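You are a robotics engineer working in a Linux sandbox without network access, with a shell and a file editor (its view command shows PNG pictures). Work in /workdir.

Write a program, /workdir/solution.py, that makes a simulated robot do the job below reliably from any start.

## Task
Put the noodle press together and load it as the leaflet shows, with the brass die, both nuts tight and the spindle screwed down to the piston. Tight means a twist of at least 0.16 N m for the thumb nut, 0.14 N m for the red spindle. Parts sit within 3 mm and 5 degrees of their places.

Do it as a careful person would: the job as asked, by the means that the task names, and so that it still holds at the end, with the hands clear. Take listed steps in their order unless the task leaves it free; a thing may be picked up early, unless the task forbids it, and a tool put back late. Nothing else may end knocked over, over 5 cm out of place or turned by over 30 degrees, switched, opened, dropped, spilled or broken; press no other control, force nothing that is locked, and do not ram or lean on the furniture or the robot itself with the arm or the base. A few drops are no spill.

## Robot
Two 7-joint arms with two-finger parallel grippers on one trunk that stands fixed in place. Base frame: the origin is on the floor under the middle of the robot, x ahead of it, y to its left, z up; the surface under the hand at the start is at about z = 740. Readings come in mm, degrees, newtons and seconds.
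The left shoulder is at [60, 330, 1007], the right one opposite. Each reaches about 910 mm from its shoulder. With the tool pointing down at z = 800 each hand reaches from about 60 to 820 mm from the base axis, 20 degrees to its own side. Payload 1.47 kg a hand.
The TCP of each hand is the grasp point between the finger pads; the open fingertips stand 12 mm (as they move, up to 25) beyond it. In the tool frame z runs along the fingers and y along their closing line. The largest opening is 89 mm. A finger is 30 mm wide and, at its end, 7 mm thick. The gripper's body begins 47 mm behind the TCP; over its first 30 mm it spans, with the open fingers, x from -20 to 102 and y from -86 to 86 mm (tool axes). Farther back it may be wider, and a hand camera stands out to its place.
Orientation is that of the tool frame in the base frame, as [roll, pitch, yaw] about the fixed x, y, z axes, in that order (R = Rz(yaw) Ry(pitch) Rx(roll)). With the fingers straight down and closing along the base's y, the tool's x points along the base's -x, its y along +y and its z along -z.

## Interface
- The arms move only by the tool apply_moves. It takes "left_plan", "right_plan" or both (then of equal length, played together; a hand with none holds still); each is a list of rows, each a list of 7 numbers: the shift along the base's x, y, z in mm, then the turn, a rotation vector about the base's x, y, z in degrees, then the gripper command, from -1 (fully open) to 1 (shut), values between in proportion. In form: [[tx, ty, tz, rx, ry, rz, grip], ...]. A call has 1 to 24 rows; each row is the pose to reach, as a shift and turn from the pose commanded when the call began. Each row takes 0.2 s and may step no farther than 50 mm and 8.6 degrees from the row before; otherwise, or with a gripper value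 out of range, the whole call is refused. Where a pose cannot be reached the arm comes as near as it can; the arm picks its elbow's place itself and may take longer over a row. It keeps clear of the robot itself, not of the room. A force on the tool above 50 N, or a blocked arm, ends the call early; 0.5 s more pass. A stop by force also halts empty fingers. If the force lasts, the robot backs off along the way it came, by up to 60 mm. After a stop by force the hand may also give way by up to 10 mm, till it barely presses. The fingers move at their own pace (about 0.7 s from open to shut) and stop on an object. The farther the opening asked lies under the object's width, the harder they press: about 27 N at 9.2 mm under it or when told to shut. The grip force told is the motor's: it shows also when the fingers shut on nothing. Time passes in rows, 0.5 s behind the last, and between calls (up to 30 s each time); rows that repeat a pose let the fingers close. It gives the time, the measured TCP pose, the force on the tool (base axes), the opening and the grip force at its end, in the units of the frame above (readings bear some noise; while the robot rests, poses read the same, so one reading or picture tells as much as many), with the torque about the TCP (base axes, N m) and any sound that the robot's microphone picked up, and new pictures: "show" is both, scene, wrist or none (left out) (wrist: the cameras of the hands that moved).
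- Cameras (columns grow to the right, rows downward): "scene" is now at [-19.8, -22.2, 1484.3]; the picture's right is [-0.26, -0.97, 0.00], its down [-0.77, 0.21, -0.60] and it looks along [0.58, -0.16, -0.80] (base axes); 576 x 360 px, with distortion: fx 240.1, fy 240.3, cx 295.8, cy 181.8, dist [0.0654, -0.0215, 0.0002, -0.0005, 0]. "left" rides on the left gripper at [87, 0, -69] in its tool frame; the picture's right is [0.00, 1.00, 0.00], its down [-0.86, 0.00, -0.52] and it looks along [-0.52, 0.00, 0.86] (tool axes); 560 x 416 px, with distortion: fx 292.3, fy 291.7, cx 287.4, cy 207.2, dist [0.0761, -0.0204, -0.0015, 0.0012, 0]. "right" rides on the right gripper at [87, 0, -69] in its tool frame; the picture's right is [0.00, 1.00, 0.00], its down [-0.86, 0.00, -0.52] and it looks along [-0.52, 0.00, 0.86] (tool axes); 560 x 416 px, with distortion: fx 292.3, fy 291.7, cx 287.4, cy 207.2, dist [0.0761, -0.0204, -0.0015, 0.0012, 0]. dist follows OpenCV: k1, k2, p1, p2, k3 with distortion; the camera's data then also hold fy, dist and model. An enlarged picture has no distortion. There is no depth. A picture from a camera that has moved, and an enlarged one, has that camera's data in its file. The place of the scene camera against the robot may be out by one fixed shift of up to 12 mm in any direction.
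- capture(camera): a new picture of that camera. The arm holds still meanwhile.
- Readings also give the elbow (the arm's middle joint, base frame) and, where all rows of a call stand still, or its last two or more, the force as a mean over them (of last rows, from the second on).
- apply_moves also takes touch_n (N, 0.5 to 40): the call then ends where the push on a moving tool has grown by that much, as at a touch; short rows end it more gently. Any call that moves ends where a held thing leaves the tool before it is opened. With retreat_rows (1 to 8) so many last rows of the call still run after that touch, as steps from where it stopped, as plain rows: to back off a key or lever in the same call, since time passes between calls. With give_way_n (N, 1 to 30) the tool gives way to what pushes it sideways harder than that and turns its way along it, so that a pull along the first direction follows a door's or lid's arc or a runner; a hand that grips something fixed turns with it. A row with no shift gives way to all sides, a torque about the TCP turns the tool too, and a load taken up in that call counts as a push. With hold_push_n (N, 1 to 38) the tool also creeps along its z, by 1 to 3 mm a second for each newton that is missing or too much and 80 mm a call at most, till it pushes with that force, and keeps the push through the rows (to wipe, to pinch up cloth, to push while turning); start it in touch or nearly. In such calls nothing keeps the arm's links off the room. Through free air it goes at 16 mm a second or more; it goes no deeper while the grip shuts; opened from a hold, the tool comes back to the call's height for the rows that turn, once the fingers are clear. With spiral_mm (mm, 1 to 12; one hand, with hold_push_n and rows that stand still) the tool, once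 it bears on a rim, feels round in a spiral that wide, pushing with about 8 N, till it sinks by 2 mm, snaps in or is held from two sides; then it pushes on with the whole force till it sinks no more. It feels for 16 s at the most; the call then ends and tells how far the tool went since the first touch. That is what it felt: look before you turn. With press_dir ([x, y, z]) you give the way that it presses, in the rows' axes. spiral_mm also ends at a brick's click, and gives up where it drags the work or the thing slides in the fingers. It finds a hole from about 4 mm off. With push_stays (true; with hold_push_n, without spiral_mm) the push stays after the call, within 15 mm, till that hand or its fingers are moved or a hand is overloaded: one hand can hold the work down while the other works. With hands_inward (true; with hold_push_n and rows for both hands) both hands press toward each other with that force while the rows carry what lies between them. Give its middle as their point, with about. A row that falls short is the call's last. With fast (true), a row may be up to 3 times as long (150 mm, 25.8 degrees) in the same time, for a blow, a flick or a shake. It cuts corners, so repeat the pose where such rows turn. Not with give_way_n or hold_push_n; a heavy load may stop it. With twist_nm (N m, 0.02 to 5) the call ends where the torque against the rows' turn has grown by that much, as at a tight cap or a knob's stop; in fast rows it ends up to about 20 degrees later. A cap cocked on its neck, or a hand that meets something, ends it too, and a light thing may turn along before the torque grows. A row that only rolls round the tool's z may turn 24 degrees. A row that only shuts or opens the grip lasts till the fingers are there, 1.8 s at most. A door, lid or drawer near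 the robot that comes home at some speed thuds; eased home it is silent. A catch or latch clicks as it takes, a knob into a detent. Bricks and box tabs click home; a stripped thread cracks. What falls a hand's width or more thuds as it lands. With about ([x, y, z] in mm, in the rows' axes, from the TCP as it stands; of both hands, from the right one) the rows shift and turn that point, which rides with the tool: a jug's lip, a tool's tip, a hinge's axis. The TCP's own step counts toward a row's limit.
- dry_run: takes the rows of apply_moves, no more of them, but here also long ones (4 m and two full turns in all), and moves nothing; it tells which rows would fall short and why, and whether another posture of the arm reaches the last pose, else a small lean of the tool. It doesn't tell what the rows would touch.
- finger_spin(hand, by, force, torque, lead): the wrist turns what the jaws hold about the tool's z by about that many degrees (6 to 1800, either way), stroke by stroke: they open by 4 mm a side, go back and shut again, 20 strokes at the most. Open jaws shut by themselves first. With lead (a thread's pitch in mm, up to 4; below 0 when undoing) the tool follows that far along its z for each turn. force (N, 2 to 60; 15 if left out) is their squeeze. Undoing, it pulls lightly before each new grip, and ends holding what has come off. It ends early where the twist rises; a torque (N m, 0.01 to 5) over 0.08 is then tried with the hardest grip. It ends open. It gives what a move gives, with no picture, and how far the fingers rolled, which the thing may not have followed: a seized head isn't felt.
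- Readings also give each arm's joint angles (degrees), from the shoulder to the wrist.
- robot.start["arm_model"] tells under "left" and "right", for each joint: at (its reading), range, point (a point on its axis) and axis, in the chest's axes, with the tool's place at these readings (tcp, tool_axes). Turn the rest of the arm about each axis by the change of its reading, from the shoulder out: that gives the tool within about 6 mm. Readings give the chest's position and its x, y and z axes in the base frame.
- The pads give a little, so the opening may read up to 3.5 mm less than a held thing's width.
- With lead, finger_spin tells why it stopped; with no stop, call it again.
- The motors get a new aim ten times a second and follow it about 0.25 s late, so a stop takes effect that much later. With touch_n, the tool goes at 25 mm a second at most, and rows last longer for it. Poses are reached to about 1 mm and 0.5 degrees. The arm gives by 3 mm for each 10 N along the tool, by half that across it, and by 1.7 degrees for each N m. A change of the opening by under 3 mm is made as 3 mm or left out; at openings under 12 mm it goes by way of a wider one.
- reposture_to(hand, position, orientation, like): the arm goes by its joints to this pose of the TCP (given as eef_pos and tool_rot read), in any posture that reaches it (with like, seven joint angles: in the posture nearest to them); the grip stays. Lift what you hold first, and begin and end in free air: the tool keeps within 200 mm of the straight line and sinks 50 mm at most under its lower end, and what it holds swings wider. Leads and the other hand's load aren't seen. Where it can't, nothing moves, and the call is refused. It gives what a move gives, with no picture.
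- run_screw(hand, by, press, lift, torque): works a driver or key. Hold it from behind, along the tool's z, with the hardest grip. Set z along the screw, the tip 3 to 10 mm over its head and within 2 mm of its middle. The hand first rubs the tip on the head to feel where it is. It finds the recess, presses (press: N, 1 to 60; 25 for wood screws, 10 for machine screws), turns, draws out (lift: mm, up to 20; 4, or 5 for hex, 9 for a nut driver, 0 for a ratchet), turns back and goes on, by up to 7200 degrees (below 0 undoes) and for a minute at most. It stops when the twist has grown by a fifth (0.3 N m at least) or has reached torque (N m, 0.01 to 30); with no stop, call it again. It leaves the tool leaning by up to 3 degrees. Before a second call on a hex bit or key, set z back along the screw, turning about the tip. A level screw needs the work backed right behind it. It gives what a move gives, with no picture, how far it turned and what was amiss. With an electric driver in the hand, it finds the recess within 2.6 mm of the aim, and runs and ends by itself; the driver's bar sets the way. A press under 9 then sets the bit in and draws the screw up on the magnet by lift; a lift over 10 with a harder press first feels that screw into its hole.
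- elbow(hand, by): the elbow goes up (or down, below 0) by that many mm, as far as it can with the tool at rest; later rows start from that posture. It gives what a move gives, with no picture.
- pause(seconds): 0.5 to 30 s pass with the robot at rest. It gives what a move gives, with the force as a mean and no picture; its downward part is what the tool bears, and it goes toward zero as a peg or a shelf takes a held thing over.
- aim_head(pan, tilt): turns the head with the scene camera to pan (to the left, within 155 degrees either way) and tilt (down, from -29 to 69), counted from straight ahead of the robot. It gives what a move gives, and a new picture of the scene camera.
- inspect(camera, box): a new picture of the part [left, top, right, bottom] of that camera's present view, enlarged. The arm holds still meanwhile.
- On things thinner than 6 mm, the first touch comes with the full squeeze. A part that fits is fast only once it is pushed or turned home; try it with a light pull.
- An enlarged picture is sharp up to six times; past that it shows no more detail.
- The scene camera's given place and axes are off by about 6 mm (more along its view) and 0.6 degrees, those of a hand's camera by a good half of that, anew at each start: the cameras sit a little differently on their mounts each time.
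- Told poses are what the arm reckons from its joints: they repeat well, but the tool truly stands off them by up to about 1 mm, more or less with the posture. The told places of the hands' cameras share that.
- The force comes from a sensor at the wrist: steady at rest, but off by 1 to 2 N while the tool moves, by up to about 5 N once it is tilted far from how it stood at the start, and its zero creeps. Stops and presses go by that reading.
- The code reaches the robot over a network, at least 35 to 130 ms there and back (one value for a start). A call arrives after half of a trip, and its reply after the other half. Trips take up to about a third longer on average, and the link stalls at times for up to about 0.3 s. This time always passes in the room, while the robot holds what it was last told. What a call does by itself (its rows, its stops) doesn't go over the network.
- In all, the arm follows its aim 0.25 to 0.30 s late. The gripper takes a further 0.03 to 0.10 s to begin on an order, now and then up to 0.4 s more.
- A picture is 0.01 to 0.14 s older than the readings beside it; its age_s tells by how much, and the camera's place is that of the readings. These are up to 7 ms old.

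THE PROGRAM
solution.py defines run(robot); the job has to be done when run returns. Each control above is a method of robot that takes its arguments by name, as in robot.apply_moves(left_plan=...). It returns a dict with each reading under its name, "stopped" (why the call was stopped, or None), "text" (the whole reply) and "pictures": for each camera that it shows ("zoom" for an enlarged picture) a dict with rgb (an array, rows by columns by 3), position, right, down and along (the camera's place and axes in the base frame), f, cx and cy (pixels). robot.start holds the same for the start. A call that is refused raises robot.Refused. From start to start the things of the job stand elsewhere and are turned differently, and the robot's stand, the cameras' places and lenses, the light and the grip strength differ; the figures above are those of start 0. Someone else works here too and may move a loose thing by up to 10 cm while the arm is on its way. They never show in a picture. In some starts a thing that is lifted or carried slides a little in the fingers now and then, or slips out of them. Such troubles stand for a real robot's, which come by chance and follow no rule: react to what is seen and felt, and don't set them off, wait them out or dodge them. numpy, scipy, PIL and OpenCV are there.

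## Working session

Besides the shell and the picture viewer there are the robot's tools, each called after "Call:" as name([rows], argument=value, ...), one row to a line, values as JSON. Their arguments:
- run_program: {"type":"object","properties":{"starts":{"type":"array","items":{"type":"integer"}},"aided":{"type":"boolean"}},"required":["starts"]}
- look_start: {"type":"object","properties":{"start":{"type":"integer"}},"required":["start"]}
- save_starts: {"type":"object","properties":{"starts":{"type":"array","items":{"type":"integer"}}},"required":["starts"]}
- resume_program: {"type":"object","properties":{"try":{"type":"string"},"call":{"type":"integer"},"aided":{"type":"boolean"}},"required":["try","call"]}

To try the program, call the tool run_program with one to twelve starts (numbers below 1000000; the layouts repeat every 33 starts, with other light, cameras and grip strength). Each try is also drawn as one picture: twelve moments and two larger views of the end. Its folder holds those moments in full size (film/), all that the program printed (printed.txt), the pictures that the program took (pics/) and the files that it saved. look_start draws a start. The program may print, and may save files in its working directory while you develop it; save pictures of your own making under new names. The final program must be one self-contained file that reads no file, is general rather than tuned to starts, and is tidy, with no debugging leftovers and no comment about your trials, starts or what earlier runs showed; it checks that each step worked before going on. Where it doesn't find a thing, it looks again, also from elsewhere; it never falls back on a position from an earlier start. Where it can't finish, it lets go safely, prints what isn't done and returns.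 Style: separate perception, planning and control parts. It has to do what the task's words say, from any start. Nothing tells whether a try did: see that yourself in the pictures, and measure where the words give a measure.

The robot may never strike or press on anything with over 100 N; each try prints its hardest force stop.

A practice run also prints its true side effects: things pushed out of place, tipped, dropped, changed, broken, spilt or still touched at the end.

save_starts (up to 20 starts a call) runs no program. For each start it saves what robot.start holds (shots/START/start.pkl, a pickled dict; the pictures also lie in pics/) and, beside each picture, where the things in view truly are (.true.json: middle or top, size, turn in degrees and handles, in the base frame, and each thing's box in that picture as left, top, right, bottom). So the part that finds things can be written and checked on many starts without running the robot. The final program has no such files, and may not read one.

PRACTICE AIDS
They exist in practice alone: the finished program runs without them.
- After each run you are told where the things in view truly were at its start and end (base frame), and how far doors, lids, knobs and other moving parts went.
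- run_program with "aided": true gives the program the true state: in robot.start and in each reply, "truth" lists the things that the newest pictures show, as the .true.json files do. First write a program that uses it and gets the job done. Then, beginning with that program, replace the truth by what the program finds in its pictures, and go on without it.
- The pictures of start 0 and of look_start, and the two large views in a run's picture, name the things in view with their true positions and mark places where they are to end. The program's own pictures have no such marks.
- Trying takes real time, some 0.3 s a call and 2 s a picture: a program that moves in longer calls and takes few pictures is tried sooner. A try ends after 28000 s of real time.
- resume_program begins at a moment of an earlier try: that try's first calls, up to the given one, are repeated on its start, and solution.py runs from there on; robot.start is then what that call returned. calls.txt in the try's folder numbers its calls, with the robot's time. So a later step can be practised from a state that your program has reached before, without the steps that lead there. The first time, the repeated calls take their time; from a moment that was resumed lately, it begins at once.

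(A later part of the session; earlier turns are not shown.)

```bash
cd /workdir; cat src/0_head.py src/1_geometry.py
```

```text
"""Puts the rice noodle press together and loads it, in the order of its leaflet.

The file has five parts:
  geometry    frames, and models of the parts, the gripper and the room
  perception  finds the parts in pictures by laying their models over the edges seen
  planning    postures, clearances, grasps and routes
  control     arm motions, guarded descents, gripping and screwing
  the job     the leaflet's steps, each with its check and its remedies

Lengths are in mm, angles in degrees, poses are 4 x 4 matrices in the base frame.
"""
import collections
import functools
import itertools
import math

import cv2
import numpy as np
from numpy.lib.stride_tricks import sliding_window_view
from scipy.spatial.distance import cdist
from scipy.spatial.transform import Rotation


class Trouble(Exception):
    """A step didn't work; the text says what was seen or felt."""


# ======================================================================================
# Geometry
# ======================================================================================

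TABLE_Z = 740.0
X, Y, Z = np.eye(3)


def unit(v):
    v = np.asarray(v, float)
    return v / np.maximum(np.linalg.norm(v, axis=-1, keepdims=True), 1e-12)


def length(v):
    return float(np.linalg.norm(v))


def dot(a, b):
    return (a * b).sum(-1)


def wrap(degrees):
    return (degrees + 180.0) % 360.0 - 180.0


def bearing(v):
    return math.degrees(math.atan2(v[1], v[0]))


def angle_between(a, b):
    return math.degrees(math.acos(np.clip(unit(a) @ unit(b), -1.0, 1.0)))


def rotation(vector):
    """The matrix of a rotation vector given in degrees."""
    return cv2.Rodrigues(np.radians(np.asarray(vector, float)))[0]


def rotation_vector(matrix):
    return Rotation.from_matrix(matrix).as_rotvec(degrees=True)


def pose(place=(0, 0, 0), axes=None):
    frame = np.eye(4)
    frame[:3, 3] = place
    if axes is not None:
        frame[:3, :3] = axes
    return frame


def turn(vector):
    return pose(axes=rotation(vector))


def inverse(frame):
    return pose(-frame[:3, :3].T @ frame[:3, 3], frame[:3, :3].T)


def carry(frame, points):
    """Points given in a frame, or in each of an array of frames, in the parent's axes."""
    turned = np.asarray(points, float) @ np.swapaxes(frame[..., :3, :3], -1, -2)
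    return turned + (frame[:3, 3] if frame.ndim == 2 else frame[..., None, :3, 3])


def shifted(frame, shift):
    return pose(shift) @ frame


def backed(tool, way):
    """A tool's pose after it has drawn back along its own axis."""
    return tool @ pose(Z * -way)


def turned_about(frame, point, vector):
    """The frame after a turn about a point, both given in the parent's axes."""
    return pose(point) @ turn(vector) @ pose(-np.asarray(point, float)) @ frame


def swing(start, end):
    """The shortest rotation vector that takes one direction to another."""
    return unit(np.cross(start, end)) * angle_between(start, end)


def lean(frame):
    return angle_between(frame[:3, 2], Z)


def circle(radius, centre=(0.0, 0.0), count=72):
    angles = np.linspace(0, 2 * np.pi, count, endpoint=False)
    return np.stack([np.cos(angles), np.sin(angles)], 1) * np.reshape(radius, (-1, 1)) + centre


def rounded_box(half_x, half_y, radius):
    corners = []
    for quarter, signs in enumerate([(1, 1), (-1, 1), (-1, -1), (1, -1)]):
        angles = np.radians(90 * quarter + np.linspace(0, 90, 6))
        centre = np.multiply(signs, (half_x - radius, half_y - radius))
        corners.append(centre + radius * np.stack([np.cos(angles), np.sin(angles)], 1))
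    return np.vstack(corners)


class Section:
    """Tabulated signed distance to a flat figure."""

    def __init__(self, outline, holes=(), step=0.25):
        outline = np.asarray(outline, float)
        self.step = step
        self.low, self.high = outline.min(0) - 25.0, outline.max(0) + 25.0
        size = np.ceil((self.high - self.low) / step).astype(int) + 1
        mask = np.zeros(size[::-1], np.uint8)
        for figure, value in [(outline, 1)] + [(hole, 0) for hole in holes]:
            cv2.fillPoly(mask, [np.round((figure - self.low) / step * 16).astype(np.int32)], value, shift=4)
        outside, inside = (cv2.distanceTransform(m, cv2.DIST_L2, 5) for m in (1 - mask, mask))
        self.table = (outside - inside) * step

    def distance(self, u, v):
        near_u, near_v = np.clip(u, self.low[0], self.high[0]), np.clip(v, self.low[1], self.high[1])
        inner = self.table[((near_v - self.low[1]) / self.step + 0.5).astype(int),
                           ((near_u - self.low[0]) / self.step + 0.5).astype(int)]
        return inner + 0.8 * np.hypot(u - near_u, v - near_v)


def lathed(profile, x=0.0):
    """Distance function of a solid of revolution; its (radius, height) profile starts and ends on the axis."""
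    profile = np.asarray(profile, float)
    section = Section(np.vstack([profile, profile[::-1] * (-1, 1)]))
    return lambda p: section.distance(np.hypot(p[..., 0] - x, p[..., 1]), p[..., 2])


def tube(inner, outer, low, high):
    section = Section([(inner, low), (outer, low), (outer, high), (inner, high)])
    return lambda p: section.distance(np.hypot(p[..., 0], p[..., 1]), p[..., 2])


def slab(outline, low, high, holes=(), step=0.25):
    section = Section(outline, holes, step)

    def distance(p):
        side = section.distance(p[..., 0], p[..., 1])
        face = np.maximum(low - p[..., 2], p[..., 2] - high)
        return np.hypot(np.maximum(side, 0), np.maximum(face, 0)) + np.minimum(np.maximum(side, face), 0)
    return distance


def block(low, high):
    middle, half = np.add(low, high) / 2, np.abs(np.subtract(high, low)) / 2

    def distance(p):
        beyond = np.abs(p - middle) - half
        return np.linalg.norm(np.maximum(beyond, 0), axis=-1) + np.minimum(beyond.max(-1), 0)
    return distance


def loop(outline, height, weight=1.0, spacing=2.5):
    """A closed level edge, as rows of point, tangent and the weight it has in a fit."""
    closed = np.vstack([outline, outline[:1]])
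    run = np.concatenate([[0], np.cumsum(np.linalg.norm(np.diff(closed, axis=0), axis=1))])
    at = np.linspace(0, run[-1], max(20, int(run[-1] / spacing)), endpoint=False)

    def point(s):
        return np.stack([np.interp(s % run[-1], run, closed[:, 0]), np.interp(s % run[-1], run, closed[:, 1]),
                         np.full(len(s), float(height))], 1)
    return np.hstack([point(at), unit(point(at + 0.4) - point(at - 0.4)), np.full((len(at), 1), weight)])


def ring(radius, height, weight=1.0, x=0.0):
    return loop(circle(radius, (x, 0.0), 180), height, weight)


def patch(outline, height):
    return np.hstack([outline, np.full((len(outline), 1), float(height))])


class Shape:
    """A rigid thing in its own frame: z is up and its foot is at z = 0 when it stands as in the press.

    edges: its sharp edges; shafts: (x, radius, low, high, weight) of upright cylinders, which show an outline;
    spots: points on its faces that show its colour; period: the turn about z after which it looks the same;
    tilts: the turns about its x axis with which it may rest on the table, the usual one first.
    """

    def __init__(self, name, solids, edges, shafts=(), spots=(), colour=None, period=0, tilts=(0,)):
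        self.name, self.solids, self.shafts, self.colour = name, solids, shafts, colour
        self.period, self.tilts = period, tilts
        self.edges = np.vstack(edges)
        self.spots = np.vstack(spots)
        hoops = [patch(circle(radius, (x, 0), 12), z) for x, radius, low, high, _ in shafts
                 for z in np.linspace(low, high, 2 + int((high - low) / 12))]
        self.skin = np.vstack([self.edges[::2, :3]] + hoops)
        self.height = self.skin[:, 2].max()
        self.middle = np.array([0.0, 0.0, self.height / 2])
        self.radius = np.linalg.norm(self.skin - self.middle, axis=1).max()
        self._contours = {}

    def resting(self, tilt, yaw=0.0, place=(0.0, 0.0)):
        """Its frame when it rests on the table with its middle over a place."""
        frame = pose(axes=rotation(Z * yaw) @ rotation(X * tilt))
        height = TABLE_Z - (carry(frame, self.skin)[:, 2].min() if tilt else 0.0)
        return shifted(frame, np.append(np.subtract(place, carry(frame, self.middle)[:2]), height))

    def yaws(self, tilt, step):
        """The turns about the vertical in which it looks different."""
        span = 360 if tilt % 180 else self.period
        return np.linspace(0, span, max(1, round(span / step)), endpoint=False)

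    def distance(self, points):
        return np.min([solid(points) for solid in self.solids], axis=0)

    def contour(self, eye):
        """All edges and outlines for an eye at this place, hidden ones included."""
        rows = [self.edges]
        for x, radius, low, high, weight in self.shafts:
            heights = np.arange(low + 1.0, high - 0.5, 2.5)
            towards = eye[:2] - (x, 0.0)
            spread = math.acos(min(1.0, radius / max(length(towards), 1e-6)))
            for side in (-spread, spread):
                angle = math.atan2(towards[1], towards[0]) + side
                rows.append([(x + radius * math.cos(angle), radius * math.sin(angle), z, 0, 0, 1, weight)
                             for z in heights])
        return np.vstack(rows)

    def seen_from(self, direction):
        """The visible contour and colour spots for a far eye, kept per direction."""
        key = tuple(np.round(unit(direction) * 5))
        if key not in self._contours:
            eye = self.middle + 8 * max(self.radius, 100) * unit(key)
            contour = self.contour(eye)
            self._contours[key] = (contour[in_sight(contour[:, :3], eye, self.distance)],
                                   self.spots[in_sight(self.spots, eye, self.distance)])
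        return self._contours[key]


def in_sight(points, eye, distance):
    """Which points an eye sees past the solids of a distance function."""
    rays = unit(eye - points)
    far = np.minimum(np.linalg.norm(eye - points, axis=1) - 20.0, 320.0)
    run, free = np.full(len(points), 0.8), np.ones(len(points), bool)
    live = np.arange(len(points))
    for count in range(60):
        gap = distance(points[live] + rays[live] * run[live, None])
        free[live[gap < -0.45]] = False
        run[live] += np.maximum(gap, 0.7 + 0.04 * count)
        live = live[free[live] & (run[live] < far[live])]
        if not len(live):
            break
    return free


class Thing:
    """A shape at a pose."""

    def __init__(self, shape, frame, score=0.0):
        self.shape, self.frame, self.score = shape, frame, score

    @property
    def centre(self):
        return carry(self.frame, self.shape.middle)

    @property
    def skin(self):
        return carry(self.frame, self.shape.skin)

    def distance(self, points):
        return self.shape.distance((points - self.frame[:3, 3]) @ self.frame[:3, :3])


POST_X, POST_TOP = 80.0, 215.0


def model_stand():
    base = rounded_box(110, 60, 6)
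    post = [(0, 20), (9, 20), (9, 76), (6, 76), (6, 186), (5, 188), (4, 188), (4, 213.7), (3, POST_TOP), (0, POST_TOP)]
    edges = [loop(base, 27.5, 0.6), loop(base, 0.3, 0.15), ring(28.7, 26.4, 0.4)]
    solids, shafts = [slab(base, 0, 24), slab(base, 24, 28, [circle(28)])], []
    for x in (-POST_X, POST_X):
        solids.append(lathed(post, x))
        edges += [ring(9, 76, 0.5, x), ring(6, 186.6, 1.5, x), ring(4, 213.9, 1.0, x), ring(3, POST_TOP, 1.0, x)]
        shafts += [(x, 9, 34, 76, 0.5), (x, 6, 78, 186, 0.7), (x, 4, 190, 213, 2.0)]
    spots = patch(np.array(list(itertools.product((-100, -55, 55, 100), (-45, -22, 22, 45)))), 28)
    return Shape("stand", solids, edges, shafts, [spots], "grey", 180)


def model_dish():
    profile = [(0, 0), (27, 0), (27, 6), (38, 15), (44, 26), (45.4, 37), (44, 37.4), (42, 37.4), (40.5, 27), (35, 17), (24, 9), (0, 8)]
    edges = [ring(45.3, 37.3), ring(42.1, 37.6, 0.5), ring(44.3, 26, 0.1), ring(38, 15, 0.05), ring(27, 0, 0.1)]
    return Shape("dish", [lathed(profile)], edges, (), [patch(circle(r, count=8), z) for r, z in ((12, 9), (24, 10), (35, 18))],
                 "cream", tilts=(0, 180))


def model_cradle():
    half = np.array([(97.7, -12), (97.7, 12), (96.4, 16), (92.8, 18.4), (25, 37.6), (-25, 37.6), (-92.8, 18.4), (-96.4, 16)])
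    outline = np.vstack([half, -half])
    holes = [circle(23.5)] + [circle(6.6, (x, 0)) for x in (-POST_X, POST_X)]
    edges = [loop(outline, 16, 0.6), loop(outline, 0, 0.3), ring(23.8, 15.2), ring(23.7, 0.3, 0.4)]
    edges += [ring(6.5, 15.5, 1.5, x) for x in (-POST_X, POST_X)]
    spots = patch(np.array(list(itertools.product((-60, -40, 40, 60), (-15, 0, 15)))), 16)
    return Shape("cradle", [slab(outline, 0, 16, holes)], edges, (), [spots], "wood", 180)


def model_die(name, colour):
    profile = [(0, 0), (22.9, 0), (22.9, 8), (28.5, 8), (28.5, 19.1), (27.6, 20), (26.2, 20), (24.6, 18), (24.6, 12), (0, 12)]
    edges = [ring(28.5, 19.1), ring(26, 19.8, 0.6), ring(24.6, 18, 0.6), ring(24.7, 12.3, 0.4), ring(28.5, 8, 0.4), ring(22.9, 0, 0.2)]
    spots = [patch(circle(r, count=8), z) for r, z in ((9, 12), (20, 12), (27.5, 20), (14, 0))]
    return Shape(name, [lathed(profile)], edges, [(0, 28.5, 8, 20, 0.4)], spots, colour, tilts=(0, 180))


def model_barrel():
    edges = [ring(24, 69.5, 0.5), ring(21.9, 69.4), ring(24, 0.3, 0.4), ring(21.7, 0.3, 0.3)]
    spots = [patch(circle(22.8, count=12), z) for z in (0, 70)]
    return Shape("barrel", [tube(21.6, 24, 0, 70)], edges, [(0, 24, 0, 70, 0.4)], spots, "steel", tilts=(0, 90))


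def model_dough(squash=1.0):
    """The dough; a grip narrows it along y."""
    profile = [(0, 0), (17.5, 0), (19.7, 2.5), (19.7, 50.5), (17.5, 53), (0, 53)]
    solid = lathed(profile)
    edges = [loop(circle(18.9) * (1, squash), z) for z in (1, 51.8)]
    spots = [patch(circle(10, count=6), z) for z in (0, 53)] + [patch(circle(19.5, count=8), z) for z in (18, 38)]
    return Shape("dough", [lambda p: solid(p / (1, squash, 1))], edges, [(0, 19.7 * squash, 3, 50, 1.0)], spots, "cream", tilts=(0, 90))


def model_piston():
    profile = [(0, 0), (19.5, 0), (20.8, 1.5), (20.8, 15.3), (19.5, 17), (9, 17), (9, 34), (0, 34)]
    edges = [ring(20.2, 16.2), ring(20.6, 1.2, 0.7), ring(8.9, 33.2)]
    spots = [patch(circle(15, count=8), z) for z in (0, 17)] + [patch(circle(4, count=3), 34)]
    return Shape("piston", [lathed(profile)], edges, [(0, 20.8, 1, 16, 1.0), (0, 9, 17, 33, 0.4)], spots, "black", tilts=(0, 90, 180))


def model_bar():
    outline = rounded_box(96, 14, 4)
    holes = [circle(7.3)] + [circle(4.8, (x, 0)) for x in (-POST_X, POST_X)]
    edges = [loop(outline, 13.7, 0.7), loop(outline, 0, 0.2), ring(11.9, 16.3), ring(8.1, 17, 0.6), ring(7.2, 16.2, 0.4)]
    edges += [ring(radius, z, 1.5, x) for radius, z in ((4.5, 13.2), (5.3, 14)) for x in (-POST_X, POST_X)]
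    spots = [np.array([(x, y, z) for x in (-62, -45, -28, 28, 45, 62)])
             for y, z in ((-7, 14), (7, 14), (0, 0), (-14, 7), (14, 7))]
    return Shape("cross bar", [slab(outline, 0, 14, holes), tube(7.3, 12, 10, 16.6)], edges, (), spots, "steel", 180,
                 (0, 90, 180))


def model_nut():
    section = Section([(4.1, 0), (9, 0), (9, 7), (15, 7), (15, 16), (14, 17), (4.1, 17)])
    edges = [ring(14.05, 16.9), ring(14.9, 16, 0.3), ring(4.85, 16.9, 1.5), ring(15, 7.2, 0.4), ring(9, 0, 0.5), ring(4.8, 0, 1.0)]
    spots = [patch(circle(9.5, count=8), 17), patch(circle(12, count=8), 7), patch(circle(15, count=8), 12)]
    return Shape("thumb nut", [lambda p: section.distance(np.hypot(p[..., 0], p[..., 1]), p[..., 2])], edges,
                 [(0, 15, 7, 16, 0.5)], spots, "brass", tilts=(0, 180, 90))


SHAFT, KNOB_TOP = 48.0, 65.0


def model_spindle():
    lobes = 1 + 0.065 * np.cos(6 * np.linspace(0, 2 * np.pi, 144, endpoint=False))
    knob, top = circle(22.1 * lobes, count=144), circle(19.7 * lobes, count=144)
    edges = [loop(knob, KNOB_TOP - 3, 0.5), loop(knob, SHAFT + 0.5), loop(top, KNOB_TOP, 0.8), ring(4.5, 0.3)]
    solids = [slab(knob, SHAFT, KNOB_TOP - 3), slab(top, SHAFT, KNOB_TOP), lathed([(0, 0), (4.5, 0), (6.9, 3), (6.9, 50), (0, 50)])]
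    spots = [patch(circle(14, count=6), z) for z in (SHAFT, KNOB_TOP)] + [patch(knob[::12], 55)]
    return Shape("spindle", solids, edges, [(0, 6.9, 3, SHAFT, 1.0)], spots, "red", 60, (71, 180))


def model_rest():
    outline = rounded_box(28, 28, 3)
    return Shape("spindle rest", [slab(outline, 0, 30)], [loop(outline, 30), loop(outline, 0, 0.5), ring(8, 30)], (),
                 [patch(circle(18, count=8), 30)], "pine", 90)


def model_board():
    return Shape("dough board", [lathed([(0, 0), (38, 0), (38, 5), (0, 5)])], [ring(38, 5)], (),
                 [patch(circle(r, count=8), 5) for r in (14, 29)], "pine")


def model_leaflet():
    """The leaflet on its easel; it faces -x and its lower edge runs along y."""
    face = pose((0, 0, 1), rotation(Y * -64))
    edges = loop(rounded_box(148.5, 210, 0.5) + (148.5, 0), 0, spacing=8)
    edges = np.hstack([carry(face, edges[:, :3]), edges[:, 3:6] @ face[:3, :3].T, edges[:, 6:]])
    spots = [carry(face, [(u, v, 0) for u in (4, 293) for v in np.linspace(-200, 200, 9)]),
             carry(face, [(u, v, 0) for u in np.linspace(20, 280, 6) for v in (-206, 206)])]
    easel = Section([(0, 0), (180, 0), (180, 266), (135, 266)], step=1.0)
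    return Shape("leaflet", [lambda p: np.maximum(easel.distance(p[..., 0], p[..., 2]), np.abs(p[..., 1]) - 210)],
                 [edges], (), spots, "paper", 360)


TABLE_DEPTH = 700.0


def model_table():
    """The right end of the table top; x runs to the back and y to the left.

    Its solids are the walls behind and beside it and the things of the next work place.
    """
    front, right = -TABLE_DEPTH / 2, -500.0
    edges = loop(np.array([(front, right), (-front, right), (-front, 500), (front, 500)]), 0, spacing=12)
    edges = edges[edges[:, 1] < 499]
    edges[edges[:, 0] < front + 1, 2] = -25
    spots = [(x, y, 0) for x in (front + 20, -front - 25) for y in np.linspace(right + 25, 450, 10)]
    spots += [(x, right + 25, 0) for x in np.linspace(-270, 270, 7)]
    solids = [lambda p: np.minimum(-front - p[..., 0], p[..., 1] - right) + 5, block((front, 740, -50), (-front, 1500, 110))]
    return Shape("table", solids, [edges], (), [np.array(spots)], "teak", 360)


LEAFLET, TABLE = model_leaflet(), model_table()
STAND, DISH, CRADLE, BARREL, DOUGH = model_stand(), model_dish(), model_cradle(), model_barrel(), model_dough()
DIE, STEEL_DIE = model_die("brass die", "brass"), model_die("steel die", "steel")
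PISTON, BAR, NUT, SPINDLE, REST, BOARD = model_piston(), model_bar(), model_nut(), model_spindle(), model_rest(), model_board()

# The gripper, in the tool frame.
FULL_OPENING = 89.0
CAMERA_AT = pose((87, 0, -69), np.array([[0, 1, 0], [-0.8555, 0, -0.5179], [-0.5179, 0, 0.8555]]).T)


def fingertip(opening):
    """How far the fingertips stand beyond the TCP; the linkage swings them forward as they close."""
    return math.sqrt(55.0 ** 2 - (opening / 2 - 9.0) ** 2) - 30.0


def finger_blocks(opening):
    half, tip = opening / 2, fingertip(opening)
    blocks = []
    for side in (-1, 1):
        blocks += [((-15.5, side * half, tip - 38), (15.5, side * (half + 6), tip)),
                   ((-10, side * (half + 6), tip - 50), (10, side * (half + 12.5), tip - 7.5)),
                   ((-15, side * half, tip - 70), (15, side * (half + 20), tip - 38))]
    return blocks


def fingers_at(tool, opening):
    """Distance function of the two fingers."""
    solids, back = [block(low, high) for low, high in finger_blocks(opening)], inverse(tool)
    return lambda points: np.min([solid(carry(back, points)) for solid in solids], axis=0)
```

```bash
cd /workdir; cat src/2_perception.py
```

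```text
# ======================================================================================
# Perception
# ======================================================================================

class View:
    """A picture without distortion, and the pose of its camera (x right, y down, z along the view)."""

    def __init__(self, rgb, camera, f, cx, cy):
        self.rgb, self.camera, self.f, self.centre = rgb, camera, f, np.array([cx, cy], float)
        self.tones = np.log(rgb.astype(np.float32) + 6.0)
        self._slopes = self._hues = None

    @classmethod
    def of(cls, picture):
        axes = Rotation.from_matrix(np.stack([picture[k] for k in ("right", "down", "along")], 1)).as_matrix()
        return cls(np.asarray(picture["rgb"]), pose(picture["position"], axes), picture["f"], picture["cx"], picture["cy"])

    @classmethod
    def joined(cls, tiles):
        """One view from enlarged tiles that were taken from the same place."""
        f = tiles[0].f
        corners = np.array([[-t.centre * f / t.f, (t.rgb.shape[1::-1] - t.centre) * f / t.f] for t in tiles])
        centre, size = -corners[:, 0].min(0), np.ceil(corners[:, 1].max(0) - corners[:, 0].min(0)).astype(int)
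        total, weight = np.zeros((size[1], size[0], 3), np.float32), np.zeros((size[1], size[0]), np.float32)
        for tile in tiles:
            scale = f / tile.f
            affine = np.hstack([np.eye(2) * scale, (centre - tile.centre * scale)[:, None]])
            inside = np.pad(np.ones(np.subtract(tile.rgb.shape[:2], 2), np.uint8), 1)
            share = cv2.warpAffine(np.minimum(cv2.distanceTransform(inside, cv2.DIST_L1, 3), 8), affine, tuple(size)) + 1e-6
            total += share[..., None] * cv2.warpAffine(tile.rgb, affine, tuple(size), borderMode=cv2.BORDER_REPLICATE)
            weight += share
        return cls((total / weight[..., None]).astype(np.uint8), tiles[0].camera, f, *centre)

    @property
    def eye(self):
        return self.camera[:3, 3]

    def pixels(self, seen):
        """Pixels of points given in the camera's frame."""
        return self.centre + self.f * seen[..., :2] / np.maximum(seen[..., 2:], 1.0)

    def project(self, points):
        return self.pixels(carry(inverse(self.camera), points))

    def holds(self, pixels, border=3.0):
        return ((pixels > border) & (pixels < np.subtract(self.rgb.shape[1::-1], border + 1))).all(-1)

    def on_plane(self, pixels, height):
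        rays = np.concatenate([(pixels - self.centre) / self.f, np.ones(pixels.shape[:-1] + (1,))], -1) @ self.camera[:3, :3].T
        return self.eye + rays * (height - self.eye[2]) / np.minimum(rays[..., 2:], -1e-3)

    def slopes(self):
        """Gradients of the tones along columns and rows, and the size that counts as a clear edge."""
        if self._slopes is None:
            smooth = cv2.GaussianBlur(self.tones, (0, 0), 1.0)
            du, dv = (cv2.Sobel(smooth, cv2.CV_32F, *order, ksize=3, scale=0.125) for order in ((1, 0), (0, 1)))
            grain = np.median(np.sqrt((du[::3, ::3] ** 2 + dv[::3, ::3] ** 2).sum(-1)))
            self._slopes = du, dv, 0.015 + 1.5 * grain
        return self._slopes

    def hues(self):
        """Redness, blueness and brightness against those of the table's wood, which cancels the light's colour."""
        if self._hues is None:
            red, green, blue = cv2.split(cv2.GaussianBlur(self.tones, (0, 0), 1.0))
            hues = np.dstack([red - green, blue - green, (red + green + blue) / 3])
            some = hues[::4, ::4].reshape(-1, 3)
            wood = some[(np.abs(some[:, 0] - 0.42) < 0.2) & (np.abs(some[:, 1] + 0.5) < 0.22)]
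            self._hues = hues - (np.median(wood, axis=0) if len(wood) > 50 else np.float32((0.42, -0.5, 4.3)))
        return self._hues


def sample(image, pixels):
    flat = pixels.reshape(len(pixels), -1, 2).astype(np.float32)
    values = cv2.remap(image, flat[..., 0], flat[..., 1], cv2.INTER_LINEAR, borderMode=cv2.BORDER_REPLICATE)
    return values.reshape(pixels.shape[:-1] + image.shape[2:])


# --- fitting a model to the edges of pictures ----------------------------------------------

class EdgeSearch:
    """The edges of a picture that lie across the visible contour of a shape, within a reach in mm."""

    def __init__(self, view, shape, seen_pose, reach, hidden_by=None):
        self.view = view
        eye = inverse(seen_pose)[:3, 3]
        contour = shape.contour(eye)
        contour = contour[view.holds(view.pixels(carry(seen_pose, contour[:, :3])))]
        in_base = view.camera @ seen_pose

        def distance(points):
            own = shape.distance(points)
            return own if hidden_by is None else np.minimum(own, hidden_by(carry(in_base, points)) - 0.2)
        contour = contour[in_sight(contour[:, :3], eye, distance)] if len(contour) else contour
        self.points, self.weights = contour[:, :3], contour[:, 6]
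        if len(contour):
            self._measure(contour, seen_pose, reach)

    def _measure(self, contour, seen_pose, reach):
        view, seen = self.view, carry(seen_pose, self.points)
        self.start = view.pixels(seen)
        along = unit(view.pixels(carry(seen_pose, self.points + 0.1 * contour[:, 3:6])) - self.start)
        self.across = along[:, ::-1] * (1, -1)
        self.pixel = seen[:, 2] / view.f
        half = int(np.clip(reach / np.median(self.pixel), 7, 90))
        steps = np.arange(-half, half + 1.0)
        grid = (self.start[:, None, None] + steps[None, :, None, None] * self.across[:, None, None]
                + np.array([-2.0, 0.0, 2.0])[None, None, :, None] * along[:, None, None])
        du, dv, clear = view.slopes()
        du, dv = sample(du, grid).mean(2), sample(dv, grid).mean(2)
        cross, lengthwise = (np.linalg.norm(du * d[:, None, :1] + dv * d[:, None, 1:], axis=-1) for d in (self.across, along))
        before, here, after = cross[:, :-2], cross[:, 1:-1], cross[:, 2:]
        aligned = here ** 2 / (here ** 2 + 2 * lengthwise[:, 1:-1] ** 2 + 1e-12)
        strength = ((here >= before) & (here > after)) * aligned * here ** 2 / (here ** 2 + clear ** 2)
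        fraction = np.clip(0.5 * (before - after) / np.minimum(before - 2 * here + after, -1e-9), -0.5, 0.5)
        strongest = np.argsort(-strength, axis=1)[:, :12]
        self.strength = np.take_along_axis(strength, strongest, 1)
        self.offsets = np.take_along_axis((steps[1:-1] + fraction) * self.pixel[:, None], strongest, 1)

    def displacement(self, seen_pose):
        """How far each contour point has gone across its edge, in mm."""
        return ((self.view.pixels(carry(seen_pose, self.points)) - self.start) * self.across).sum(1) * self.pixel


class Evidence:
    """The edges near the contours of some shapes, and how those contours move with the numbers that are sought."""

    def __init__(self, sightings, poses_of, numbers, spread, reach):
        self.origin, self.spread = numbers, spread
        searches = [EdgeSearch(view, shape, seen, reach, hidden_by) for (view, shape, hidden_by), seen in zip(sightings, poses_of(numbers))]
        self.enough = sum(len(search.points) for search in searches) >= 12
        if self.enough:
            self.slope = np.stack([np.concatenate([search.displacement(seen) for search, seen in zip(searches, poses_of(numbers + nudge))
                                                   if len(search.points)]) for nudge in 0.05 * np.eye(len(numbers))], 1) / 0.05
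            self.strength, self.offsets, self.pixel, self.weights = (
                np.concatenate([getattr(search, name) for search in searches if len(search.points)]).astype(np.float32)
                for name in ("strength", "offsets", "pixel", "weights"))

    def _matches(self, trials, width):
        ways = self.offsets - ((trials - self.origin) @ self.slope.T).astype(np.float32)[..., None]
        squares = np.minimum((ways / np.maximum(np.float32(width), 0.7 * self.pixel)[:, None]) ** 2, 50)
        return ways, self.strength * np.exp(-0.5 * squares)

    def settle(self, trials, widths):
        """Lets rows of numbers slide to where the contours lie on edges, looking less and less far."""
        for width in np.repeat(widths, 4):
            ways, matches = self._matches(trials, width)
            total = matches.sum(-1) + 1e-9
            weighted = self.slope.T * (self.weights * total / (total + 0.3))[:, None] / (4 * max(width, 0.4) ** 2)
            pull = weighted @ ((matches * ways).sum(-1) / total)[..., None] - (trials / self.spread ** 2)[..., None]
            trials = trials + np.linalg.solve(weighted @ self.slope + np.diag(self.spread ** -2), pull)[..., 0]
        return trials

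    def support(self, trials, width=0.45):
        """The share of the contours that lies on edges."""
        return self._matches(trials, width)[1].max(-1) @ self.weights / self.weights.sum()


def fit_edges(sightings, poses_of, spread, reach=7.0, fine=0.3, starts=60):
    """Finds the numbers for which the models lie on the edges seen, and the share of their contours that then does.

    sightings: (view, shape, distance function of what may hide it); poses_of(numbers): each shape's pose in its
    camera's frame; spread: how far from zero each number is expected; reach: how far a contour may be off, in mm.
    """
    spread = np.asarray(spread, float)
    zero = np.zeros(len(spread))
    rough = Evidence(sightings, poses_of, zero, spread, reach)
    if not rough.enough:
        return zero, 0.0

    def doubt(numbers):
        return 0.004 * ((numbers / spread) ** 2).sum(-1)
    trials = np.random.default_rng(0).normal(size=(starts, len(spread))) * spread * np.linspace(0, 1.4, starts)[:, None]
    trials[::3] = rough.settle(trials[::3], (reach / 3, reach / 5))
    trials = rough.settle(trials, (reach / 8, reach / 14))
    merits, results = rough.support(trials, max(reach / 14, 0.45)) - doubt(trials), [(zero, 0.0)]
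    least = merits.max() - 0.08
    while merits.max() > least and len(results) < 4:
        numbers = trials[merits.argmax()]
        merits[np.abs((trials - numbers) @ rough.slope.T).mean(1) < reach / 14] = -1
        for widths in np.geomspace(max(reach / 8, fine), fine, 4).reshape(2, 2):
            near = Evidence(sightings, poses_of, numbers, spread, 3 * widths[0])
            numbers = near.settle(numbers[None], widths)[0] if near.enough else numbers
        results.append((numbers, float(near.support(numbers)) if near.enough else 0.0))
    return max(results, key=lambda result: result[1] - doubt(result[0]))


def fit_thing(views, thing, spread, hidden_by=None, axes=None, riders=(), **effort):
    """Refines a thing's pose; spread: expected shifts along and turns about the given axes (the base's by default).

    riders: things that sit on it and move with it.
    """
    axes = np.eye(3) if axes is None else axes
    spread = np.asarray(spread, float)
    free, centre = np.flatnonzero(spread), thing.centre
    pairs = list(itertools.product(views, [thing, *riders]))

    def motion_of(numbers):
        change = np.zeros(6)
        change[free] = numbers
        return shifted(turned_about(np.eye(4), centre, axes @ change[3:]), axes @ change[:3])

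    def poses_of(numbers):
        motion = motion_of(numbers)
        return [inverse(view.camera) @ motion @ each.frame for view, each in pairs]
    numbers, support = fit_edges([(view, each.shape, hidden_by and hidden_by(each)) for view, each in pairs],
                                 poses_of, spread[free], **effort)
    return Thing(thing.shape, motion_of(numbers) @ thing.frame, support)


def fit_held(view, held, tool, fingers):
    """Refines the pose of a thing between the pads, where it may have slid, or swung about their closing line."""
    axes, hidden_by = tool[:3, :3], hider([], fingers)
    rolls = (0, 15, 30, 45) if held.shape is SPINDLE else (0,)

    def best_of(frames):
        fits = [fit_thing([view], Thing(held.shape, frame @ turn(Z * roll)), (2.5, 0.8, 3, 1.2, 4, 1.2), hidden_by, axes, reach=9.0)
                for frame in frames for roll in rolls]
        return max(fits, key=lambda thing: thing.score)
    seen = best_of([held.frame])
    if seen.score < 0.5:
        pivot = carry(tool, Z * 17.0)
        far = best_of([turned_about(shifted(held.frame, Z * -sunk), pivot, axes[:, 1] * angle)
                       for sunk in (0, 8) for angle in range(-48, 49, 12)])
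        seen = far if far.score > seen.score + 0.08 else seen
    return seen


def calibrate(views, stand, stand_spread, error_spread, hiders=None):
    """The error of a camera's told pose, and the stand's pose, from views of the stand."""
    def error_of(numbers):
        return pose(numbers[3:6], rotation(numbers[6:]))

    def frame_of(numbers):
        return shifted(stand.frame @ turn(Z * numbers[2]), (numbers[0], numbers[1], 0))
    numbers, support = fit_edges([(view, STAND, hider) for view, hider in zip(views, hiders or [None] * len(views))],
                                 lambda n: [inverse(view.camera @ error_of(n)) @ frame_of(n) for view in views],
                                 (*stand_spread, *error_spread), 15.0, 0.25)
    return error_of(numbers), Thing(STAND, frame_of(numbers), support)


def hider(things, fingers=None):
    """For any thing, the distance function of all else that may stand before it."""
    def before(target):
        solids = [thing.distance for thing in things if thing is not target and thing.shape is not DISH
                  and length((thing.centre - target.centre)[:2]) < thing.shape.radius + target.shape.radius + 90]
        solids += [fingers] if fingers else []
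        return (lambda points: np.min([solid(points) for solid in solids], axis=0)) if solids else None
    return before


# --- searching the table ---------------------------------------------------------------------

# Middle and spread of each colour's hues.
COLOURS = {
    "teak": ((0.0, 0.0, 0.0), (0.09, 0.12, 0.7)),
    "grey": ((-0.35, 0.36, 0.07), (0.08, 0.10, 0.35)),
    "cream": ((-0.32, 0.31, 0.75), (0.09, 0.12, 0.40)),
    "paper": ((-0.32, 0.33, 0.9), (0.09, 0.12, 0.35)),
    "wood": ((0.08, -0.11, 0.15), (0.07, 0.09, 0.35)),
    "pine": ((-0.16, 0.02, 0.5), (0.07, 0.12, 0.40)),
    "brass": ((-0.03, -0.62, -0.2), (0.16, 0.28, 0.60)),
    "steel": ((-0.28, 0.30, 0.2), (0.11, 0.14, 0.55)),
    "black": ((-0.34, 0.42, -0.55), (0.11, 0.13, 0.30)),
    "red": ((0.82, 0.18, -0.55), (0.28, 0.22, 0.70)),
}


def likeness(hues, colour):
    middle, spread = np.float32(COLOURS[colour])
    return np.exp(-0.5 * (((hues - middle) / spread) ** 2).sum(-1))


def colour_match(view, thing):
    """How well the faces of a thing that are in sight show its colour, from 0 to 1."""
    spots = thing.shape.seen_from(carry(inverse(thing.frame), view.eye) - thing.shape.middle)[1]
    pixels = view.project(carry(thing.frame, spots))
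    pixels = pixels[view.holds(pixels)]
    return float(likeness(sample(view.hues(), pixels), thing.shape.colour).mean()) if len(pixels) else 0.0


class Scan:
    """Slides a shape over a rectangle of the table and scores its contour and colour at each place and turn."""

    PATCH = 240.0

    def __init__(self, view, shape, low, high):
        self.view, self.shape = view, shape
        self.cell = cell = float(np.clip(shape.radius / 22, 2.0, 10.0))
        span = np.subtract(high, low)
        self.patches = np.ceil(span / self.PATCH).astype(int)
        self.side = np.ceil(span / self.patches / cell).astype(int)
        self.margin = int(shape.radius / cell) + 3
        self.origin = np.subtract(low, self.margin * cell)
        pixel = length(np.append(np.add(low, high) / 2, TABLE_Z) - view.eye) / view.f
        blur = max(0.6 * cell / pixel, 0.5)
        du, dv, clear = view.slopes()
        uu, vv, uv = ((a * b).sum(-1) for a, b in ((du, du), (dv, dv), (du, dv)))
        edges = cv2.GaussianBlur(np.dstack([uu - vv, 2 * uv]) / (uu + vv + (1.3 * clear) ** 2)[..., None], (0, 0), blur)
        edges *= 0.8 * math.hypot(blur, 1.0)
        edges /= np.maximum(np.linalg.norm(edges, axis=-1, keepdims=True), 1.0)
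        self.field = np.dstack([edges, cv2.GaussianBlur(likeness(view.hues(), shape.colour), (0, 0), blur)]).astype(np.float32)
        self.levels = {}

    def _level(self, level):
        """Edge directions (as doubled angles) and colour on a level plane, cut into all windows of a patch's size."""
        if level not in self.levels:
            view, cell = self.view, self.cell
            plane = np.array([[cell, 0, self.origin[0]], [0, cell, self.origin[1]], [0, 0, TABLE_Z + level * cell], [0, 0, 1]])
            lens = np.array([[view.f, 0, view.centre[0]], [0, view.f, view.centre[1]], [0, 0, 1]])
            size = self.patches * self.side + 2 * self.margin
            flat = cv2.warpPerspective(self.field, lens @ inverse(view.camera)[:3] @ plane, tuple(size),
                                       flags=cv2.INTER_LINEAR | cv2.WARP_INVERSE_MAP)
            self.levels[level] = sliding_window_view(np.ascontiguousarray(flat.transpose(2, 1, 0)), tuple(self.side), (1, 2))
        return self.levels[level]

    def _scores(self, frame, corner, centre):
        """The scores over the patch at a corner cell, for the shape at a frame over the patch's centre."""
        contour, spots = self.shape.seen_from(carry(inverse(frame), self.view.eye) - self.shape.middle)
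        run = np.cumsum(contour[:, 6])
        contour = contour[np.searchsorted(run, np.linspace(0, run[-1], 49)[:-1] + run[-1] / 96)]
        points = carry(frame, np.vstack([contour[:, :3], spots]))
        along = unit(self.view.project(carry(frame, contour[:, :3] + contour[:, 3:6])) - self.view.project(points[:48]))
        weights = np.zeros((len(points), 3), np.float32)
        weights[:48, :2] = np.stack([along[:, 1] ** 2 - along[:, 0] ** 2, -2 * along[:, 0] * along[:, 1]], 1) / 48
        weights[48:, 2] = 0.6 / max(len(spots), 1)
        levels = np.round((points[:, 2] - TABLE_Z) / self.cell).astype(int)
        flat = self.view.on_plane(self.view.project(points), (TABLE_Z + levels * self.cell)[:, None])
        cells = np.clip(np.round((flat[:, :2] - centre) / self.cell).astype(int), -self.margin, self.margin) + corner
        scores = np.zeros(self.side, np.float32)
        for level in np.unique(levels):
            mine = levels == level
            scores += np.tensordot(weights[mine].T, self._level(level)[:, cells[mine, 0], cells[mine, 1]], 2)
        return scores

    def candidates(self, tilt, count, yaws=None):
        """The best places and turns for the shape resting at a tilt."""
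        shape = self.shape
        yaws = shape.yaws(tilt, math.degrees(1.7 * self.cell / shape.radius)) if yaws is None else yaws
        best = np.zeros(self.patches * self.side, np.float32)
        best_yaw = best.copy()
        for index in itertools.product(*map(range, self.patches)):
            first = np.multiply(index, self.side)
            area = tuple(slice(a, a + n) for a, n in zip(first, self.side))
            centre = self.origin + (first + self.margin + self.side / 2) * self.cell
            if (carry(inverse(self.view.camera), np.append(centre, TABLE_Z))[2] > 20):
                scores = np.array([self._scores(shape.resting(tilt, yaw, centre), first + self.margin, centre) for yaw in yaws])
                best[area], best_yaw[area] = scores.max(0), yaws[scores.argmax(0)]
        found = []
        for _ in range(count):
            cell = np.array(np.unravel_index(best.argmax(), best.shape))
            place = self.origin + (cell + self.margin) * self.cell
            found.append(Thing(shape, shape.resting(tilt, best_yaw[tuple(cell)], place), float(best.max())))
            cv2.circle(best, tuple(map(int, cell[::-1])), int(0.6 * shape.radius / self.cell), 0, -1)
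        return found


def refine(view, guess, others, fingers=None, slack=0.7):
    """Fits a thing that rests on the table or leans on the board; slack is the doubt in the table's height."""
    shape, hidden_by = guess.shape, hider(others, fingers)
    if shape is SPINDLE:
        rolled = [Thing(shape, guess.frame @ turn(Z * roll)) for roll in (0, 15, 30, 45)]
        return max((fit_thing([view], each, (4, 4, slack + 0.5, 1.5, 1.5, 4), hidden_by) for each in rolled), key=lambda thing: thing.score)
    yaw = 4.0 if shape.period or 10 < lean(guess.frame) < 170 else 0.0
    flat = fit_thing([view], guess, (4, 4, slack, 0, 0, yaw), hidden_by)
    if shape is DOUGH or any(other.shape is BOARD and other.distance(guess.skin).min() < 3 for other in others):
        leaning = fit_thing([view], guess, (4, 4, 3, 6, 6, yaw), hidden_by)
        return leaning if leaning.score > flat.score + 0.05 else flat
    return flat


def clashes(thing, others):
    """Whether a thing would take up the room of another."""
    return any(min(other.distance(thing.skin).min(), thing.distance(other.skin).min()) < -3.0
               or other.shape is thing.shape and length(other.centre - thing.centre) < 15
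               for other in others if BOARD not in (other.shape, thing.shape) or other.shape is thing.shape)


def search(view, shape, low, high, others, tilts=None, count=3, fingers=None, slack=0.7):
    """Things of a shape that a picture shows in a rectangle of the table, the surest first."""
    scan, found = Scan(view, shape, low, high), []
    screens = [other for other in others if other.shape is LEAFLET]
    for tilt in tilts or shape.tilts[:1]:
        for guess in scan.candidates(tilt, count):
            if guess.score > 0.55 and all(in_sight(guess.centre[None], view.eye, screen.distance)[0] for screen in screens):
                thing = refine(view, guess, others, fingers, slack)
                thing.colour = colour_match(view, thing)
                thing.rank = guess.score + thing.score
                if thing.score > 0.33 and not clashes(thing, others):
                    found.append(thing)
    return sorted(found, key=lambda thing: -thing.rank)


def find_room(view):
    """The table with its walls and the leaflet, in a wide picture of the head camera."""
    table = Scan(view, TABLE, (450, -480), (920, 240)).candidates(0, 1, np.arange(-27, 27.1, 1.5))[0]
    table = fit_thing([view], table, (15, 15, 4, 0, 0, 2), reach=30.0, fine=4.0)
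    leaflets = Scan(view, LEAFLET, (520, -400), (1000, 800)).candidates(0, 3, np.arange(-40, 40.1, 3))
    leaflets = [each for each in leaflets if each.score > 0.85 and carry(inverse(table.frame), each.centre)[1] < 740]
    return table, [fit_thing([view], each, (15, 15, 4, 0, 0, 3), reach=30.0, fine=4.0) for each in leaflets[:1]]


ON_TABLE = [STAND, DISH, CRADLE, DIE, STEEL_DIE, BARREL, DOUGH, PISTON, BAR, NUT, NUT, SPINDLE, REST, BOARD]
WORK_AREA = (220.0, -700.0), (960.0, 720.0)


def find_missing(view, scene, area, any_tilt=False):
    """The things on the table that the scene doesn't hold yet; of two that claim one place, the surer gets it."""
    missing = collections.Counter(ON_TABLE) - collections.Counter(thing.shape for thing in scene.things)
    claims = [thing for shape, count in missing.items()
              for thing in search(view, shape, *area, scene.things, shape.tilts if any_tilt else None, count + 2, slack=1)]
    found = []
    for thing in sorted(claims, key=lambda thing: -thing.rank):
        if (missing[thing.shape] and thing.rank + thing.colour > 1.55 and thing.colour > 0.15 and scene.on_table(thing.centre[None])
                and not clashes(thing, found)):
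            missing[thing.shape] -= 1
            found.append(thing)
    return found
```

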